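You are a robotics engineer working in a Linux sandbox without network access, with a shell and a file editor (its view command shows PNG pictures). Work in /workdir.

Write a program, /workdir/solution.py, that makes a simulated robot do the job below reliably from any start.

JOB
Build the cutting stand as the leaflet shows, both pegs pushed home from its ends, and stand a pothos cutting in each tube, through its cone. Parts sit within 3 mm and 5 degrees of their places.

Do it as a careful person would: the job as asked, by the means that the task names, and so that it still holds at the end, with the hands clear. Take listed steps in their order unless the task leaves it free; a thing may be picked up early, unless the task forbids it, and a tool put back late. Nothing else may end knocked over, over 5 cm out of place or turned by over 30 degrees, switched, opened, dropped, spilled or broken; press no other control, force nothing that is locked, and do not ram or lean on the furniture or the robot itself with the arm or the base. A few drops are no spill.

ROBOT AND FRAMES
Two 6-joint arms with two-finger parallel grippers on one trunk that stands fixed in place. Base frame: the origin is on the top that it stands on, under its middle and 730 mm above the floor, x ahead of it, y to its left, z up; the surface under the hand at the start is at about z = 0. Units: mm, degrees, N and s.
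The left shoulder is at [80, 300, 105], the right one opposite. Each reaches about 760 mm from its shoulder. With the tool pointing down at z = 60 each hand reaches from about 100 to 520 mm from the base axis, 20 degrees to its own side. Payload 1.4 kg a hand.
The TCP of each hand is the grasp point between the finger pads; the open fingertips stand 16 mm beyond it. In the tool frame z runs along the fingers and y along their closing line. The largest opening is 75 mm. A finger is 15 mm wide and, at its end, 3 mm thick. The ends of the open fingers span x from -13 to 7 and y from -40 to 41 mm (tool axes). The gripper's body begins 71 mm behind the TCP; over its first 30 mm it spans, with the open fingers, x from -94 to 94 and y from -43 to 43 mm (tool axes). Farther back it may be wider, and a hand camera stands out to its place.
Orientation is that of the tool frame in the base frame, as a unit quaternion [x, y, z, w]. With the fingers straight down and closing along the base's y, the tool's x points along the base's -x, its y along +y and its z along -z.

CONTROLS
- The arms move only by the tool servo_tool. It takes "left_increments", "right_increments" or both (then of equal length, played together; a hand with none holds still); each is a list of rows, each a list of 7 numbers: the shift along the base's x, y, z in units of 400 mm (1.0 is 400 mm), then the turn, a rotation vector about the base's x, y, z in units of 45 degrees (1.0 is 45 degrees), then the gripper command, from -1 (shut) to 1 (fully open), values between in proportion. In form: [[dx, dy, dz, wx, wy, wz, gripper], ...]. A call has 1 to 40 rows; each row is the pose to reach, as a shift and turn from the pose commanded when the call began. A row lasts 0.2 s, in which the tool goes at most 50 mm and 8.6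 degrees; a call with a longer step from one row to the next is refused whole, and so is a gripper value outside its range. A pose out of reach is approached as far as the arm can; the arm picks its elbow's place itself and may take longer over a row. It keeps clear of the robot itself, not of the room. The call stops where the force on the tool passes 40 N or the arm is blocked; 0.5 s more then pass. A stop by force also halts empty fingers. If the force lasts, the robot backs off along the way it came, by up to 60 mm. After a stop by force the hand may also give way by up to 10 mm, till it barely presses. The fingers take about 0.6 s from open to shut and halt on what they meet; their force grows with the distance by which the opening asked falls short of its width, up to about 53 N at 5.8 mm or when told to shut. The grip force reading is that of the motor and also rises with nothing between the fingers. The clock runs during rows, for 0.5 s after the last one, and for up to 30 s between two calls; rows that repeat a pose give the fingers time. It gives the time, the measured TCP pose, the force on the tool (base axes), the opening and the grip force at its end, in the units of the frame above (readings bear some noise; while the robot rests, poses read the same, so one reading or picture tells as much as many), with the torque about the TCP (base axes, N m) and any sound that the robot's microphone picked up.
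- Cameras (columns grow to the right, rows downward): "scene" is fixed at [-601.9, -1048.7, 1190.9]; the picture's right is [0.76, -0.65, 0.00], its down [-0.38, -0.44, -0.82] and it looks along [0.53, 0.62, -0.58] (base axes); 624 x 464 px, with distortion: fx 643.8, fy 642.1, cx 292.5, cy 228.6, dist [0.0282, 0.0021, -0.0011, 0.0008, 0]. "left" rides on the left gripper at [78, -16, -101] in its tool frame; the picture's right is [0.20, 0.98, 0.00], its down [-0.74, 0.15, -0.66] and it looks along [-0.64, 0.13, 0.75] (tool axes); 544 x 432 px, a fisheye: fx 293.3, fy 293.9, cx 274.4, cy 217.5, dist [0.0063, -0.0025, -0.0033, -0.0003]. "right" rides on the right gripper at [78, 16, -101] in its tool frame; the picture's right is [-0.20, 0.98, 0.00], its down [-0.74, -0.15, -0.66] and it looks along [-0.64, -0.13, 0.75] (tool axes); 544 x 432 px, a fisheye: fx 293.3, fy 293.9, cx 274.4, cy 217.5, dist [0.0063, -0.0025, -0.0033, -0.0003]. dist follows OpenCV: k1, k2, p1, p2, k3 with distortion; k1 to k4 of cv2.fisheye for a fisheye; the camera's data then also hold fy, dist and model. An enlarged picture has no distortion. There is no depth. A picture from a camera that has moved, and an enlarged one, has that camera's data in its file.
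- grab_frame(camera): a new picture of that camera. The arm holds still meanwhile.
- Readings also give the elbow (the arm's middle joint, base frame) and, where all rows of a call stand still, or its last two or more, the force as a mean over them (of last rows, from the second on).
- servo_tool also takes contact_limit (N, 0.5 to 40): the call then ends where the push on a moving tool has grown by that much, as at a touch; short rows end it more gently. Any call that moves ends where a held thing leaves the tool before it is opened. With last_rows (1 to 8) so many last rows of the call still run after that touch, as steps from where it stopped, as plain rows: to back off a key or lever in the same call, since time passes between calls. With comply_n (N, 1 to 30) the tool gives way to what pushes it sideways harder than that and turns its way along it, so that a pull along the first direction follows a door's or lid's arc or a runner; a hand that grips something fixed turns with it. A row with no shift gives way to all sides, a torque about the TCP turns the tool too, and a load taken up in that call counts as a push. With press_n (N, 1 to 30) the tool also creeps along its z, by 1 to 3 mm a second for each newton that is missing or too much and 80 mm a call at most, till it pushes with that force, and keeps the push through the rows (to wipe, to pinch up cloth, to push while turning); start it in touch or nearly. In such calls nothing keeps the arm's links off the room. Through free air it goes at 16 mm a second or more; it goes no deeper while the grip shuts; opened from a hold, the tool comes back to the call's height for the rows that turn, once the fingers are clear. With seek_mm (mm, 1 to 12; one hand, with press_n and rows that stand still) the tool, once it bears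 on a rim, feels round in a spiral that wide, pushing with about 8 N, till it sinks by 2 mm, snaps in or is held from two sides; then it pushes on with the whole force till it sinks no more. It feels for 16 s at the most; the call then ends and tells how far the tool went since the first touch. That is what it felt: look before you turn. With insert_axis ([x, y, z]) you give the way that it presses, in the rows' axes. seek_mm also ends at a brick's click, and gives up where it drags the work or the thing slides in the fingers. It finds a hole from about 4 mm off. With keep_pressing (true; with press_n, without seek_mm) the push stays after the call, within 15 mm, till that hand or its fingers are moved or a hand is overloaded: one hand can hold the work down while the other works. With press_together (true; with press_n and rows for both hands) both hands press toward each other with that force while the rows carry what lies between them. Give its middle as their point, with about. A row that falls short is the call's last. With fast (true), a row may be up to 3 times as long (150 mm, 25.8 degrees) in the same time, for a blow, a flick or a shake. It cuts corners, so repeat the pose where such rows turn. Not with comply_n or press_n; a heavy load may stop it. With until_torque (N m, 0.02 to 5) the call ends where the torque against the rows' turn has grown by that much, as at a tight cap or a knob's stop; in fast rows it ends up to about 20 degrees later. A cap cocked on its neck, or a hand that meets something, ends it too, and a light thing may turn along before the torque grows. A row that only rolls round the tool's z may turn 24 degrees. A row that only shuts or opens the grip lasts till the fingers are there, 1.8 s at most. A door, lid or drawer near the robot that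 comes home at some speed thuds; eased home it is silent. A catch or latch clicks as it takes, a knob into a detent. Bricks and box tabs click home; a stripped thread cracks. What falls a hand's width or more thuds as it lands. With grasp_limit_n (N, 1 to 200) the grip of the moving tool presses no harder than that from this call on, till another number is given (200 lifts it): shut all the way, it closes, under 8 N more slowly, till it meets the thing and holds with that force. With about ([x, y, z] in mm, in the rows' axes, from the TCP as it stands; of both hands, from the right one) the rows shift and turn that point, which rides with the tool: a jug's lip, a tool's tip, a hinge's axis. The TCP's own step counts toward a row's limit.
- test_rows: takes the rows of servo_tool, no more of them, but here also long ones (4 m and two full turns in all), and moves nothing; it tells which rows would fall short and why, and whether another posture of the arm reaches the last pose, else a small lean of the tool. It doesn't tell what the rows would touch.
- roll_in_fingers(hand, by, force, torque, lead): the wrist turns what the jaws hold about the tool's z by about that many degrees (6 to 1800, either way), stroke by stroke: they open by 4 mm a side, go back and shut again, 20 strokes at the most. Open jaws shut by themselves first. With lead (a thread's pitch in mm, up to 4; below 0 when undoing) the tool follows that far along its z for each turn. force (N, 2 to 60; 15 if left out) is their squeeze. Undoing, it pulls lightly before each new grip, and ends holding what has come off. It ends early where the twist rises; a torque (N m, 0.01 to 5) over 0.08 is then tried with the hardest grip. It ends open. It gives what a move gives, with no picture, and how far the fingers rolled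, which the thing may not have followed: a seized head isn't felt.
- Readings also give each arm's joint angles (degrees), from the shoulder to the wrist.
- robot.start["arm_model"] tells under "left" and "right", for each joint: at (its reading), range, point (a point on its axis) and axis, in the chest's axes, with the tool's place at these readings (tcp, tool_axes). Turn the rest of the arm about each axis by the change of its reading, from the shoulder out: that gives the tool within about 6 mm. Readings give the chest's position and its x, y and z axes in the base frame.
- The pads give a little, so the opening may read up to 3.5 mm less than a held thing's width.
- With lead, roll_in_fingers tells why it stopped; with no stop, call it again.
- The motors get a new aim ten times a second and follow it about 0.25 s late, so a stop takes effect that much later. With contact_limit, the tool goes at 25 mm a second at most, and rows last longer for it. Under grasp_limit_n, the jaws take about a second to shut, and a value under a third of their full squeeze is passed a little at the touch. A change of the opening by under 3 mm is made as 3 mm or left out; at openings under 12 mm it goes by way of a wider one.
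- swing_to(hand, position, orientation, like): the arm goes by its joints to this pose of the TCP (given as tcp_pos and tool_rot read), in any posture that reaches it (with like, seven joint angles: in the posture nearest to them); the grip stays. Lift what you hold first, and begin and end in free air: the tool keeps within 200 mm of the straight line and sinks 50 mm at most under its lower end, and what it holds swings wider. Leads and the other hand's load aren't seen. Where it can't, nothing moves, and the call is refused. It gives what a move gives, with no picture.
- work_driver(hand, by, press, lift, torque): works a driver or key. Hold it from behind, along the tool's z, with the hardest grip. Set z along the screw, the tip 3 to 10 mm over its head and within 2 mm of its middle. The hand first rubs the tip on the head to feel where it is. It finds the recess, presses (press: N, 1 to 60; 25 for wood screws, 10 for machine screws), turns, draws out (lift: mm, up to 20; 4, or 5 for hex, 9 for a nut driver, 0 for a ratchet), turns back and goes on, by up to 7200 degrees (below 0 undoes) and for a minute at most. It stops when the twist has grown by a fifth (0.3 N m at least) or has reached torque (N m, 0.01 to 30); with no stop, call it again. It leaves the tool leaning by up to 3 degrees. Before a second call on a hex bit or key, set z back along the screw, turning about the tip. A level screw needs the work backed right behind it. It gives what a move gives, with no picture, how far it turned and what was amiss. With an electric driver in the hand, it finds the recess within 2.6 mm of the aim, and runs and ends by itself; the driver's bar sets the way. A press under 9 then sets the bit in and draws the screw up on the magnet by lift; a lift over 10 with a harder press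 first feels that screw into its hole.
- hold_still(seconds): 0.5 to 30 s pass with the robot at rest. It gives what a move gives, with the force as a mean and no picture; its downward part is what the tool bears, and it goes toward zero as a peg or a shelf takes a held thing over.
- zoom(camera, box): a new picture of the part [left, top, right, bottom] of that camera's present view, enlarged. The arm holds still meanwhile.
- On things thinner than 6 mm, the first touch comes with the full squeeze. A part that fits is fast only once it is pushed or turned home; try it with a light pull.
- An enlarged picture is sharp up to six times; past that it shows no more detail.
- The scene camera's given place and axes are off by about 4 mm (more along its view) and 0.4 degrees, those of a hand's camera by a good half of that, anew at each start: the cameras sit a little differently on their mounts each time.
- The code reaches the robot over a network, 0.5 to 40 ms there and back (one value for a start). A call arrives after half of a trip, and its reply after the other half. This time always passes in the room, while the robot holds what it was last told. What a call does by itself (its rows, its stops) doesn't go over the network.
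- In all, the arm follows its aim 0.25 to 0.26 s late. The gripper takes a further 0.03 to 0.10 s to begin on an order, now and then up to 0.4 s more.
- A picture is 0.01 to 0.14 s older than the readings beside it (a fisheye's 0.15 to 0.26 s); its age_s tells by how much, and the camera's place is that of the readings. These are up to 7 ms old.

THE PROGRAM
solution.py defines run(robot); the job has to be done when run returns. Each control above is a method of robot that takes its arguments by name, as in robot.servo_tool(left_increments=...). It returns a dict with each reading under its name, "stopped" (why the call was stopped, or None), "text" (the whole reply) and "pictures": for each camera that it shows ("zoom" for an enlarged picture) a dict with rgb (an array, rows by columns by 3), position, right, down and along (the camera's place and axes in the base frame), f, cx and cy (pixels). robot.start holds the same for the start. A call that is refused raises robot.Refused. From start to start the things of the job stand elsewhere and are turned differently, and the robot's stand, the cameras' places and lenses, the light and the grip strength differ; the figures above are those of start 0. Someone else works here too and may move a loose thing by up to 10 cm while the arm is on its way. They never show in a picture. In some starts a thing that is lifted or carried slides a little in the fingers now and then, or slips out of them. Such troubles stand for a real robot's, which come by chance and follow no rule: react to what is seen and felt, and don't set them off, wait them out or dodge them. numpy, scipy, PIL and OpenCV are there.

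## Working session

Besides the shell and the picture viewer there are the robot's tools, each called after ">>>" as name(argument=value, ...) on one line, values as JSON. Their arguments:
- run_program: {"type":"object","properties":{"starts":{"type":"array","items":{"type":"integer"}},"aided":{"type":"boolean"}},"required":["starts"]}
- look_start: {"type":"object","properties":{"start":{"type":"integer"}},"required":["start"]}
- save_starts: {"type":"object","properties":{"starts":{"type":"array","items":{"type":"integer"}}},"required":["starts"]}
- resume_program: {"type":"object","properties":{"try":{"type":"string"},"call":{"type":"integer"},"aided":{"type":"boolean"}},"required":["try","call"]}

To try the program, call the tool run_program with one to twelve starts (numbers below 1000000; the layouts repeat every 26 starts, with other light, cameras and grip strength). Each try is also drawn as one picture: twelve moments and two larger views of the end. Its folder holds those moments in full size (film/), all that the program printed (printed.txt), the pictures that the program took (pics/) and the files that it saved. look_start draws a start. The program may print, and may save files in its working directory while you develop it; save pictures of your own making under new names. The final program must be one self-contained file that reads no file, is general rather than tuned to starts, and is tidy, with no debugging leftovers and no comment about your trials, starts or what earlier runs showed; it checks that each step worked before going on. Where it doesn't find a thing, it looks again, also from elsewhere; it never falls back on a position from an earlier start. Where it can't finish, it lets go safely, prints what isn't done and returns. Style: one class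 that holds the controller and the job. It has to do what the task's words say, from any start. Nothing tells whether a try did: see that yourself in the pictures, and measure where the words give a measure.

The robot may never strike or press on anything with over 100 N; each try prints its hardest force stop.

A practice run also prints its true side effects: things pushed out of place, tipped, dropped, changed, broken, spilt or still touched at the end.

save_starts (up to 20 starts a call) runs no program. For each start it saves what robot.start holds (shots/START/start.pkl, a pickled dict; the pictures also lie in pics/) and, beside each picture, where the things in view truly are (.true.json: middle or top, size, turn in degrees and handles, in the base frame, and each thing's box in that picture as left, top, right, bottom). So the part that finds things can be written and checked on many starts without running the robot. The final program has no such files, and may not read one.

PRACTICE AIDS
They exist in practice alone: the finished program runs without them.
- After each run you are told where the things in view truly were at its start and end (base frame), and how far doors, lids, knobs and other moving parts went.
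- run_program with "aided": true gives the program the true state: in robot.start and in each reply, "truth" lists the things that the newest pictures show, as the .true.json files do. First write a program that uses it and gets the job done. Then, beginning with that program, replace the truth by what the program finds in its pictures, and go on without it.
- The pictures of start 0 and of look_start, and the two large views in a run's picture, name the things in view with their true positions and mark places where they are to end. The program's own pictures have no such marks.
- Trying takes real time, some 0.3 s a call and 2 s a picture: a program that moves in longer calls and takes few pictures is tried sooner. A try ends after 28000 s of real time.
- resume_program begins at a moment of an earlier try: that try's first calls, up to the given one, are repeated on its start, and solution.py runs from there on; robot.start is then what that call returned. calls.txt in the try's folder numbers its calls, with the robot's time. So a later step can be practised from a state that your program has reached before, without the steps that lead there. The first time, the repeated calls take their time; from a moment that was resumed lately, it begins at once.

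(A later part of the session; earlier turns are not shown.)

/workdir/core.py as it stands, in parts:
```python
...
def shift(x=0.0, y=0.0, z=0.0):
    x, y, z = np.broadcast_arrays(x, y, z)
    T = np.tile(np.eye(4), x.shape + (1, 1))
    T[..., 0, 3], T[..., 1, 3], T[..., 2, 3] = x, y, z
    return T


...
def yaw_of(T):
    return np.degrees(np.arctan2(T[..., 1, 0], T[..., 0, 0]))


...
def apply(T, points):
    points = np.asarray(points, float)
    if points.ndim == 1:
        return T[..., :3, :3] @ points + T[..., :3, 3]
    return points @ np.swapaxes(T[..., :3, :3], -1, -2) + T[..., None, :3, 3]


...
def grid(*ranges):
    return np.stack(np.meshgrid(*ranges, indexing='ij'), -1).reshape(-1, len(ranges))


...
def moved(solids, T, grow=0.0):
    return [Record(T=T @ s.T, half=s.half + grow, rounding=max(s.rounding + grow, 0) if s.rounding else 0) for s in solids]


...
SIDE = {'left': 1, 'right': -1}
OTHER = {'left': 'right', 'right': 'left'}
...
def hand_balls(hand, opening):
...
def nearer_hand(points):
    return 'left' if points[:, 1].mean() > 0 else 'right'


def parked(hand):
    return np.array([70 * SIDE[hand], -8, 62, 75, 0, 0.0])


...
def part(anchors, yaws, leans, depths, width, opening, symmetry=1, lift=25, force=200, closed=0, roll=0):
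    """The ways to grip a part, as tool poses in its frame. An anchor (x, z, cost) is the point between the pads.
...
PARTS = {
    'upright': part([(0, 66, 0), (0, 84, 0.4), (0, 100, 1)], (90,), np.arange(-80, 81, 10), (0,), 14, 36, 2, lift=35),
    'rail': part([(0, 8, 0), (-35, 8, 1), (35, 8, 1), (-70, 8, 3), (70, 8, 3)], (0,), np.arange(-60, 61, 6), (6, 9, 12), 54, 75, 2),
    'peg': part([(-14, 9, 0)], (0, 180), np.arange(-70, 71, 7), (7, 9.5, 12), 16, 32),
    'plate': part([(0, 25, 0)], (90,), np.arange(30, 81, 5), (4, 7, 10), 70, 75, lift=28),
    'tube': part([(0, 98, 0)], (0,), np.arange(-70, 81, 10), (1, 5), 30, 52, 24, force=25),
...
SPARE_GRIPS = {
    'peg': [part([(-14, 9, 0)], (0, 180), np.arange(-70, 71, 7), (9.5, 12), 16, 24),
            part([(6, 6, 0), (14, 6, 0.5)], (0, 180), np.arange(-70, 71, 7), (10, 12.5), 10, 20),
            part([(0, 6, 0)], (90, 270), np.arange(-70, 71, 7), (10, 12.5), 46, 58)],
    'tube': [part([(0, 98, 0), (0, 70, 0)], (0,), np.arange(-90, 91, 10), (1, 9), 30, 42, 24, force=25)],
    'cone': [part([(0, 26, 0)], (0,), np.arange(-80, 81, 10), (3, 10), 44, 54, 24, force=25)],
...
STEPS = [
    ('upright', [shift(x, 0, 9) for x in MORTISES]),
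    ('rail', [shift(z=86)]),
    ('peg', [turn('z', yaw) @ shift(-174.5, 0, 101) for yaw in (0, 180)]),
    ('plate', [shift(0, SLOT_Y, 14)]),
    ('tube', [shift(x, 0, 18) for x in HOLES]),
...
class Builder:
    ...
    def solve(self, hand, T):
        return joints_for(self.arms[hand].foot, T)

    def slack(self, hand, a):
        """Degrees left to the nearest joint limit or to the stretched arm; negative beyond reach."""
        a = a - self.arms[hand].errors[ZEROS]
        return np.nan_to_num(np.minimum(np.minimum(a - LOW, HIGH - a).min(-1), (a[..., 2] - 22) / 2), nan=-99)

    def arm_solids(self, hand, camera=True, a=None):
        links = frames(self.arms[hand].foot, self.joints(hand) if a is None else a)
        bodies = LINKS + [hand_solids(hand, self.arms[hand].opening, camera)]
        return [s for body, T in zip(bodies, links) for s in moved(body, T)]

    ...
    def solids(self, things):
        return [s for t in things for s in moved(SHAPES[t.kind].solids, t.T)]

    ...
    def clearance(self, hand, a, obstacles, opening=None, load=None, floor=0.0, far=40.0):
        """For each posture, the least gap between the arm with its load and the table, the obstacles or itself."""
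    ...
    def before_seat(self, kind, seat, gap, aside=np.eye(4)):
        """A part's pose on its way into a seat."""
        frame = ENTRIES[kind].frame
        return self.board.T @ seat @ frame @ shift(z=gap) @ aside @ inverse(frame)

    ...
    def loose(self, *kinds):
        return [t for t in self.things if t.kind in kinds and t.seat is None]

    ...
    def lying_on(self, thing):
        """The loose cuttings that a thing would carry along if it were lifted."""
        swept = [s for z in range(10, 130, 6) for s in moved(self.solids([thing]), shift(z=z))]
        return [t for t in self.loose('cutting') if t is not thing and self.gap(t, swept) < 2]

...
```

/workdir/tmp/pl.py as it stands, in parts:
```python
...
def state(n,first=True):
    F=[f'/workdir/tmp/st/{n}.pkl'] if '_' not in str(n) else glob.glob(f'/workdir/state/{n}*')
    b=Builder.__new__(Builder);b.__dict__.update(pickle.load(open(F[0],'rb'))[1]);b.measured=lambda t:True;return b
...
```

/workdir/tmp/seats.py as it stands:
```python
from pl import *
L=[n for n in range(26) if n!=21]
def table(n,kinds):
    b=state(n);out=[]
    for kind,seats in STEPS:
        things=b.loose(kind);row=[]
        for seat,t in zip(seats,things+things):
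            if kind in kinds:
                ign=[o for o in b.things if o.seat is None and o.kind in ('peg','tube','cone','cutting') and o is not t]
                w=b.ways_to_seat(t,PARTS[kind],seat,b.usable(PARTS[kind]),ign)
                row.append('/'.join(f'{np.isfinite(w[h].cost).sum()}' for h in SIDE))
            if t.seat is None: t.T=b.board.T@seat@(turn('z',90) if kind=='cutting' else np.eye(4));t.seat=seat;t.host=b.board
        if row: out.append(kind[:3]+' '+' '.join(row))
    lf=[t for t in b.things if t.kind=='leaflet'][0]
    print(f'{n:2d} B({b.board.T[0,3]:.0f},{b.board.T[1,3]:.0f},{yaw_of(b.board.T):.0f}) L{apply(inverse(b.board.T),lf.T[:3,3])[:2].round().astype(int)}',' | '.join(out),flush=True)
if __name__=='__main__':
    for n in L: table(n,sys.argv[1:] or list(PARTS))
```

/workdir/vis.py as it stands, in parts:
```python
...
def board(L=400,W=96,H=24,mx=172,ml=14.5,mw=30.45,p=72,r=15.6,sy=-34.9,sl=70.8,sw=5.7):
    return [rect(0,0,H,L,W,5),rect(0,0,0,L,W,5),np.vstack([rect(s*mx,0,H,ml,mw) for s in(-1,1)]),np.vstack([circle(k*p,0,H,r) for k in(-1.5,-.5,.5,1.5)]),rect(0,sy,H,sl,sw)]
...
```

View /workdir/tmp/o.png

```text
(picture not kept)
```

```bash
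cd /workdir/tmp && cat > why.py <<'E'
from pl import *
from collections import Counter
def why(b,t,part,T=None,turns=None,hands=SIDE,rise=(0,)):
    T=t.T if T is None else T;turns=part.symmetry if turns is None else turns
    g,k=grid(np.arange(len(part.grips)),np.arange(len(turns))).T
    for h in hands:
      for r in rise:
        P=shift(z=r)@T@turns[k]@part.grips[g];a=b.solve(h,P);s=b.slack(h,a)
        f=hand_balls(h,part.opening);low=apply(P,f[:,:3])[...,2].min(1)
        i=np.flatnonzero((s>2.5)&(low>1))
        if not len(i): print('  ',h,r,'no reach; best slack',s[low>1].max().round(1) if (low>1).any() else None, a[np.argmax(np.where(low>1,s,-999))].round(),'reachable but low',low[s>2.5].max().round(1) if (s>2.5).any() else None);continue
        groups=[(f'{o.kind}{o.serial}',b.solids([o])) for o in b.things if o is not t]+[('room',b.room),('arm',moved(b.arm_solids(OTHER[h],a=parked(OTHER[h])),np.eye(4),8))]
        i=i[::len(i)//300+1]
        G=np.array([b.clearance(h,a[i],S,part.opening,floor=-50,far=20) for _,S in groups]);fl=b.clearance(h,a[i],[],part.opening,far=20);sf=b.clearance(h,a[i],[],part.opening,floor=-50,far=20)
        G=np.vstack([sf,G,fl+2]);names=['self']+[n for n,_ in groups]+['floor']
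        o=np.argsort(-G.min(0))[:3]
        print('  ',h,r,len(i),'reach; ok',(G.min(0)>3).sum(),[(names[G[:,j].argmin()],round(G[:,j].min(),1),'lean',round(np.degrees(np.arccos(-part.grips[g[i[j]]][2,2]))),'at',part.grips[g[i[j]]][:3,3].round().tolist()) for j in o])
def case(n,serial,strip=()):
    b=state(n);t=[t for t in b.things if t.serial==serial][0]
    b.things=[o for o in b.things if o is t or o.kind not in strip]
    print(n,t.kind,serial,t.T[:3,3].round(),'z',t.T[:3,2].round(2),'yaw',yaw_of(t.T).round(),'lying_on',[o.serial for o in b.lying_on(t)])
    for p in [PARTS[t.kind]]+SPARE_GRIPS.get(t.kind,[]): why(b,t,p,hands=[nearer_hand(t.T[None,:3,3])] if t.T[0,3]>250 and abs(t.T[1,3])>150 else SIDE)
    return b,t
if __name__=='__main__':
    S=('tube','cone','peg','rail','upright','plate')
    for n,s in ((2,21),(2,23),(4,21),(8,21),(20,21),(20,22),(22,20),(22,21),(22,23),(23,21),(24,21),(24,22),(6,15)): case(n,s,S)
    for n,s in ((3,10),(13,14),(16,11),(15,7),(18,10),(0,15)): case(n,s)
E
python3 why.py | sed 's/np.float64//g;s/\.0\b//g' | cut -c1-260
```

```text
2 cutting 21 [556. 440.  14.] z [ 0.5 -0.9 -0.1] yaw 23 lying_on []
   left 0 1 reach; ok 1 [('floor', (4.5), 'lean', 105, 'at', [8, 8, 52])]
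   left 0 26 reach; ok 19 [('floor', (7.3), 'lean', 120, 'at', [7, 7, 14]), ('floor', (6.8), 'lean', 120, 'at', [7, 7, 14]), ('floor', (6.7), 'lean', 90, 'at', [6, 10, 20])]
2 cutting 23 [690. 423.   2.] z [-0.8 -0.6 -0. ] yaw -49 lying_on [21]
   left 0 no reach; best slack None [   3.   nan   nan   nan  -12. -124.] reachable but low -6.9
   left 0 no reach; best slack None [   9.   nan   nan   nan  -17. -127.] reachable but low -6.2
4 cutting 21 [486.  63.   0.] z [-0.7  0.7  0.2] yaw 58 lying_on []
   left 0 253 reach; ok 137 [('self', (20), 'lean', 90, 'at', [-8, -8, 142]), ('self', (20), 'lean', 75, 'at', [-5, -5, 144]), ('self', (20), 'lean', 75, 'at', [-8, -8, 145])]
   right 0 201 reach; ok 96 [('board1', (19.4), 'lean', 90, 'at', [-10, -6, 142]), ('floor', (18.6), 'lean', 105, 'at', [-9, -5, 139]), ('floor', (17.9), 'lean', 75, 'at', [-10, -3, 145])]
   left 0 194 reach; ok 96 [('self', (20), 'lean', 90, 'at', [-8, -8, 125]), ('self', (20), 'lean', 60, 'at', [-7, -7, 161]), ('self', (20), 'lean', 60, 'at', [-10, -3, 161])]
   right 0 272 reach; ok 122 [('self', (20), 'lean', 90, 'at', [-12, 0, 155]), ('self', (20), 'lean', 60, 'at', [-10, 0, 161]), ('self', (20), 'lean', 90, 'at', [-10, -6, 140])]
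8 cutting 21 [441. 490.   1.] z [-0.6  0.8 -0. ] yaw -144 lying_on []
   left 0 no reach; best slack None [ 27.  26. 130. -13. -37.  81.] reachable but low -4.7
   left 0 no reach; best slack None [  8.  32. 114.  10. -47.  60.] reachable but low -3.5
20 cutting 21 [451. 352.   1.] z [-1.  -0.1  0. ] yaw -87 lying_on []
   left 0 no reach; best slack None [  -6.  101.   57.  160.  -30. -145.] reachable but low -0.5
   left 0 no reach; best slack None [  -4.   nan   nan   nan  -32. -147.] reachable but low 0.9
20 cutting 22 [193.  -1.   4.] z [ 1.   0.2 -0. ] yaw 105 lying_on []
   left 0 no reach; best slack None [ -59.   90.  126. -163.  -18.   76.] reachable but low -2.5
   right 0 no reach; best slack None [ 72. 105.  46. 184.  51. -59.] reachable but low -2.6
   left 0 no reach; best slack None [ -89.   92.  124. -175.  -40.   99.] reachable but low -0.5
   right 0 no reach; best slack None [ 89.  96.  66. 158.  42. -80.] reachable but low -0.5
22 cutting 20 [333. 458.   3.] z [ 1.  -0.3 -0. ] yaw 76 lying_on []
   left 0 no reach; best slack None [ 37. 102.  64. 185.  48. -46.] reachable but low -4
   left 0 no reach; best slack None [ 54.  97.  80. 158.  42. -70.] reachable but low -2.1
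22 cutting 21 [375. 279.   2.] z [ 0. -1. -0.] yaw 2 lying_on []
   left 0 no reach; best slack None [ -5. 108.  42. 171.  35. -85.] reachable but low -4.2
   left 0 no reach; best slack None [  12.  112.   31.  171.   23. -100.] reachable but low -2.8
22 cutting 23 [658. 182.   2.] z [-0.2 -1.   0.2] yaw -178 lying_on []
   left 0 268 reach; ok 15 [('floor', (8.7), 'lean', 105, 'at', [-5, -9, 109]), ('floor', (8.4), 'lean', 120, 'at', [-5, -8, 106]), ('floor', (6.7), 'lean', 120, 'at', [-2, -9, 106])]
   left 0 193 reach; ok 16 [('floor', (10.4), 'lean', 120, 'at', [-5, -9, 104]), ('leaflet2', (9.7), 'lean', 120, 'at', [-3, -10, 119]), ('cutting22', (8.1), 'lean', 120, 'at', [-3, -10, 104])]
23 cutting 21 [396. 263.   3.] z [-0.9 -0.5 -0. ] yaw -61 lying_on []
   left 0 no reach; best slack None [-20.  55.  80. 101.  -4. -65.] reachable but low -4.3
   left 0 no reach; best slack None [ -9.  nan  nan  nan -13. -59.] reachable but low -2.6
24 cutting 21 [535. 607.   0.] z [ 0.9 -0.5  0.2] yaw -128 lying_on []
   left 0 125 reach; ok 11 [('block3', (13.8), 'lean', 105, 'at', [10, -3, 139]), ('block3', (13), 'lean', 105, 'at', [7, -2, 140]), ('floor', (10.6), 'lean', 105, 'at', [4, -1, 141])]
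   left 0 80 reach; ok 10 [('floor', (7.5), 'lean', 90, 'at', [12, -3, 80]), ('block3', (7.3), 'lean', 90, 'at', [12, -0, 110]), ('block3', (6.6), 'lean', 120, 'at', [7, -2, 151])]
24 cutting 22 [410. 554.   3.] z [-0. -1. -0.] yaw -1 lying_on []
   left 0 no reach; best slack None [  29.   nan   nan   nan    9. -114.] reachable but low -4.4
   left 0 no reach; best slack None [  39.   nan   nan   nan    1. -121.] reachable but low -2.6
6 cutting 15 [297. 777.   2.] z [-0.1 -1.   0.1] yaw -63 lying_on []
   left 0 66 reach; ok 66 [('floor', (11.4), 'lean', 90, 'at', [-11, 0, 142]), ('floor', (11.1), 'lean', 75, 'at', [-11, 0, 145]), ('floor', (10), 'lean', 90, 'at', [-11, 0, 128])]
   left 0 96 reach; ok 93 [('floor', (13.9), 'lean', 90, 'at', [-12, 0, 155]), ('floor', (12.5), 'lean', 90, 'at', [-12, 3, 155]), ('floor', (12.4), 'lean', 90, 'at', [-12, 0, 140])]
3 peg 10 [ 434. -623.    0.] z [-0.  0.  1.] yaw -120 lying_on []
   right 0 20 reach; ok 0 [('upright6', (-12.7), 'lean', 14, 'at', [-16, 0, 18]), ('upright6', (-13), 'lean', 14, 'at', [-17, 0, 21]), ('upright7', (-13.2), 'lean', 7, 'at', [-13, -0, 21])]
   right 0 20 reach; ok 0 [('upright7', (-11.3), 'lean', 42, 'at', [-22, 0, 18]), ('upright7', (-11.7), 'lean', 21, 'at', [-18, 0, 20]), ('upright6', (-12.7), 'lean', 14, 'at', [-16, 0, 18])]
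   right 0 8 reach; ok 0 [('upright7', (-9.3), 'lean', 7, 'at', [8, -0, 18]), ('upright7', (-10.2), 'lean', 0, 'at', [14, -0, 18]), ('upright6', (-11.2), 'lean', 7, 'at', [12, 0, 18])]
   right 0 no reach; best slack 2.2 [-40.  67.  26.  81.  -1. -10.] reachable but low 0.9
13 peg 14 [149. 281.  -0.] z [ 0. -0.  1.] yaw 13 lying_on []
   left 0 20 reach; ok 0 [('self', (-12.8), 'lean', 14, 'at', [-11, 0, 21]), ('self', (-14.5), 'lean', 21, 'at', [-10, 0, 20]), ('self', (-15.6), 'lean', 7, 'at', [-13, 0, 18])]
   right 0 no reach; best slack -99 [ 71.  nan  nan  nan -30.  52.] reachable but low None
   left 0 20 reach; ok 0 [('self', (-12.8), 'lean', 14, 'at', [-11, 0, 21]), ('self', (-14.5), 'lean', 21, 'at', [-10, 0, 20]), ('self', (-15.6), 'lean', 7, 'at', [-13, 0, 18])]
   right 0 no reach; best slack -99 [ 71.  nan  nan  nan -30.  52.] reachable but low None
   left 0 6 reach; ok 0 [('self', (-12.8), 'lean', 0, 'at', [14, 0, 18]), ('self', (-13.7), 'lean', 7, 'at', [8, 0, 18]), ('self', (-14.9), 'lean', 7, 'at', [4, 0, 18])]
   right 0 no reach; best slack -99 [75. nan nan nan -7. 62.] reachable but low -31.2
   left 0 6 reach; ok 0 [('self', (-11.4), 'lean', 7, 'at', [-0, -2, 18]), ('self', (-18.3), 'lean', 0, 'at', [0, 0, 18]), ('self', (-24.7), 'lean', 7, 'at', [0, 2, 18])]
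   right 0 no reach; best slack -99 [ 83.  nan  nan  nan   2. -20.] reachable but low -0.9
16 peg 11 [ 681. -578.   -0.] z [-0.  0.  1.] yaw 50 lying_on []
   right 0 no reach; best slack -99 [-15.  nan  nan  nan  32. -60.] reachable but low None
   right 0 no reach; best slack -99 [-15.  nan  nan  nan  32. -60.] reachable but low None
   right 0 no reach; best slack -99 [-18.  nan  nan  nan   7. -68.] reachable but low None
   right 0 no reach; best slack -99 [ -22.   nan   nan   nan    3. -163.] reachable but low -1.8
15 upright 7 [ 597. -335.    7.] z [0. 0. 1.] yaw -104 lying_on []
   right 0 18 reach; ok 0 [('leaflet2', (1), 'lean', 30, 'at', [0, 0, 84]), ('leaflet2', (0.4), 'lean', 30, 'at', [0, 0, 66]), ('leaflet2', (-0), 'lean', 30, 'at', [0, 0, 100])]
18 cone 10 [ 632. -566.    0.] z [ 0. -0.  1.] yaw 0 lying_on []
   right 0 30 reach; ok 0 [('leaflet2', (-4.1), 'lean', 40, 'at', [0, 0, 26]), ('leaflet2', (-4.5), 'lean', 40, 'at', [-4, 0, 31]), ('leaflet2', (-5), 'lean', 50, 'at', [0, 0, 26])]
   right 0 31 reach; ok 0 [('leaflet2', (0.7), 'lean', 40, 'at', [-2, 0, 28]), ('leaflet2', (0.1), 'lean', 40, 'at', [-6, 0, 34]), ('leaflet2', (-0.3), 'lean', 50, 'at', [-2, 0, 28])]
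0 tube 15 [177. 309.  -0.] z [-0. -0.  1.] yaw -0 lying_on []
   left 0 168 reach; ok 55 [('self', (20), 'lean', 10, 'at', [-1, 0, 103]), ('self', (20), 'lean', 10, 'at', [-0, 0, 99]), ('tube14', (17.9), 'lean', 0, 'at', [-0, 0, 103])]
   right 0 58 reach; ok 28 [('self', (20), 'lean', 70, 'at', [-1, 0, 98]), ('self', (20), 'lean', 70, 'at', [-5, 0, 100]), ('floor', (18.7), 'lean', 80, 'at', [-5, 0, 99])]
   left 0 251 reach; ok 77 [('self', (20), 'lean', 10, 'at', [-0, 0, 99]), ('self', (20), 'lean', 0, 'at', [-0, 0, 107]), ('tube14', (19.7), 'lean', 10, 'at', [2, 0, 107])]
   right 0 140 reach; ok 54 [('self', (20), 'lean', 50, 'at', [-1, 0, 99]), ('self', (20), 'lean', 50, 'at', [-1, 0, 99]), ('self', (20), 'lean', 50, 'at', [-7, 0, 104])]
```

```bash
cd /workdir/tmp && cat > why2.py <<'E'
from why import *
for n,si in ((1,0),(14,0),(10,1),(15,1),(17,1),(25,1)):
    b=state(n)
    for kind,seats in STEPS[:2]:
        for t,s in zip(b.loose(kind),seats): t.T=b.board.T@s;t.seat=s;t.host=b.board
    t=b.loose('peg')[0];seat=STEPS[2][1][si];h='left' if si==0 else 'right';p=PARTS['peg']
    print(n,'seat',(b.board.T@seat)[:3,3].round())
    for gap,z in ((16,0),(39,0),(39,14),(16,41)):
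        P=shift(z=z)@b.before_seat('peg',seat,gap)@p.grips[1::3];a=b.solve(h,P);s=b.slack(h,a)
        print('  ',gap,z,''.join('#' if v>2.5 else '+' if v>0 else '.' for v in s[:21]),''.join('#' if v>2.5 else '+' if v>0 else '.' for v in s[21:]),a[s.argmax()].round())
E
python3 why2.py
```

```text
1 seat [421. 311. 101.]
   16 0 ..##############..... ....+#############... [ -7.  23.  83.  77. -14.  81.]
   39 0 .##############...... .....+#############.. [ -6.  23.  86.  76. -21.  81.]
   39 14 .+############....... ......+###########+.. [ -6.  23.  83.  79. -21.  81.]
   16 41 ....++#####++........ ........+++##+++..... [ -7.  23.  73.  87. -14.  81.]
14 seat [435. 213. 101.]
   16 0 ........+##########.. .###########+........ [ 10.  26.  85.  74.  28. -81.]
   39 0 .......+#########+... ..+##########+....... [ 10.  25.  82.  77.  21. -81.]
   39 14 .........+######+.... ...+#######++........ [ 10.  25.  79.  80.  21. -81.]
   16 41 ..................... ...++++++............ [ 12.  27.  77.  83.  34. -78.]
10 seat [ 442. -332.  101.]
   16 0 ..+###########....... .......+#########+... [  6.  28.  77.  79.  21. -79.]
   39 0 .+###########+....... ........+#########+.. [  5.  29.  80.  77.  28. -80.]
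   39 14 ..#########++........ .........+#######+... [  5.  28.  77.  80.  28. -80.]
   16 41 ..................... ..................... [  6.  29.  67.  88.  21. -79.]
15 seat [ 405. -238.  101.]
   16 0 .....+############... ..#############...... [ -9.  18.  89.  75. -14.  82.]
   39 0 ....+###########+.... ...+###########+..... [-9. 18. 87. 76. -7. 81.]
   39 14 .....+#########+..... ....+#########+...... [-9. 18. 84. 80. -7. 81.]
   16 41 ..........+++++...... .....++++++.......... [-12.  19.  80.  85. -20.  78.]
17 seat [ 456. -234.  101.]
   16 0 ....++#######++...... ......++#######+..... [ 14.  32.  68.  82.   7. -83.]
   39 0 ...+#########+....... ........+#######+.... [ 17.  34.  70.  81.  20. -80.]
   39 14 ....+#####++......... ..........++++++..... [ 17.  34.  67.  84.  20. -80.]
   16 41 ..................... ..................... [ 17.  35.  56.  93.  13. -80.]
25 seat [ 441. -168.  101.]
   16 0 .......+##########+.. .+###########+....... [ -3.  32.  75.  79. -28.  79.]
   39 0 ......+##########+... ...###########+...... [ -1.  30.  72.  80. -14.  82.]
   39 14 .......++#######+.... ...+#########+....... [ -1.  30.  69.  84. -14.  82.]
   16 41 ..................... ....+++++............ [ -3.  32.  66.  88. -28.  79.]
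```

```bash
cd /workdir && cp core.py tmp/core_v1.py
grep -h "REPLY" runs/023_start*/log.txt | grep -v "None \[\]" | cut -c1-330 | sed 's/tcp \[[^]]*\] \[[^]]*\]//' | head -12; grep -B12 -A3 "left the tool" runs/023_start4/log.txt | grep -v "^ " | cut -c1-200 | head -30
```

```text
[603 1431s] REPLY servo_tool  {} stopped in row 1 (left hand): the held thing left the tool; the commanded pose is now the measured one ['stopped in row 1 (left hand): the held thing left the tool; the commanded pose is now the measured one']
[586 1402s] locate tube 1 pic 81 share 0.37 n 85 moved [-1.4 -0.7 -0.7 -1.3  2.  -0. ] (394.1,-214.9,19.7 yaw 14.2 tilt 2.2)
[586 1402s] mount === tube17 True
[586 1403s] plan_aside cutting21 (484.7,61.1,1.8 yaw 58.3 tilt 79.9) NONE
[587 1404s] CHECKPOINT take tube16 (647.8,132.4,-0.1 yaw 0.0 tilt 0.0) left cost 4.2 seat tcp [-1.  0. 98.] lean 60 a [-9. 44. 69. 13. 31. 20.] in [-0.6  0.6  0.5] out [-0.6  0.6  0.5] call 587 4_1324
[589 1407s] set_fingers left 52 -> 52.4 force 0.0
[591 1411s] settle False [ 0.2 -1.   1.9] rot [-0.1  0.1 -0. ]
[592 1412s] locate tube 1 pic 82 share 0.73 n 219 moved [-2.6  1.2 -0.8 -0.1  0.1  0. ] (645.3,133.6,-0.9 yaw -0.0 tilt 0.1)
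[596 1419s] settle False [0.2 1.4 3.1] rot [-0.1 -0.2  0.1]
[599 1425s] settle False [-0.6  1.   0.3] rot [0.1 0.1 0.1]
[600 1427s] set_fingers left 0 -> 28.8 force 21.5
[602 1430s] held pic 83 share 0.73 n 210 slid [ 2.5 -0.3  1.8 -0.4  0.4  0.7]
[602 1430s] take === tube16 True
[603 1431s] REPLY servo_tool tcp [658.5, 137.4, 133.4] [282.8, -404.8, 390.0] {} stopped in row 1 (left hand): the held thing left the tool; the commanded pose is now the measured one ['stopped in row
[603 1431s] Traceback (most recent call last):
--
RuntimeError: the left arm was stopped: stopped in row 1 (left hand): the held thing left the tool; the commanded pose is now the measured one
```

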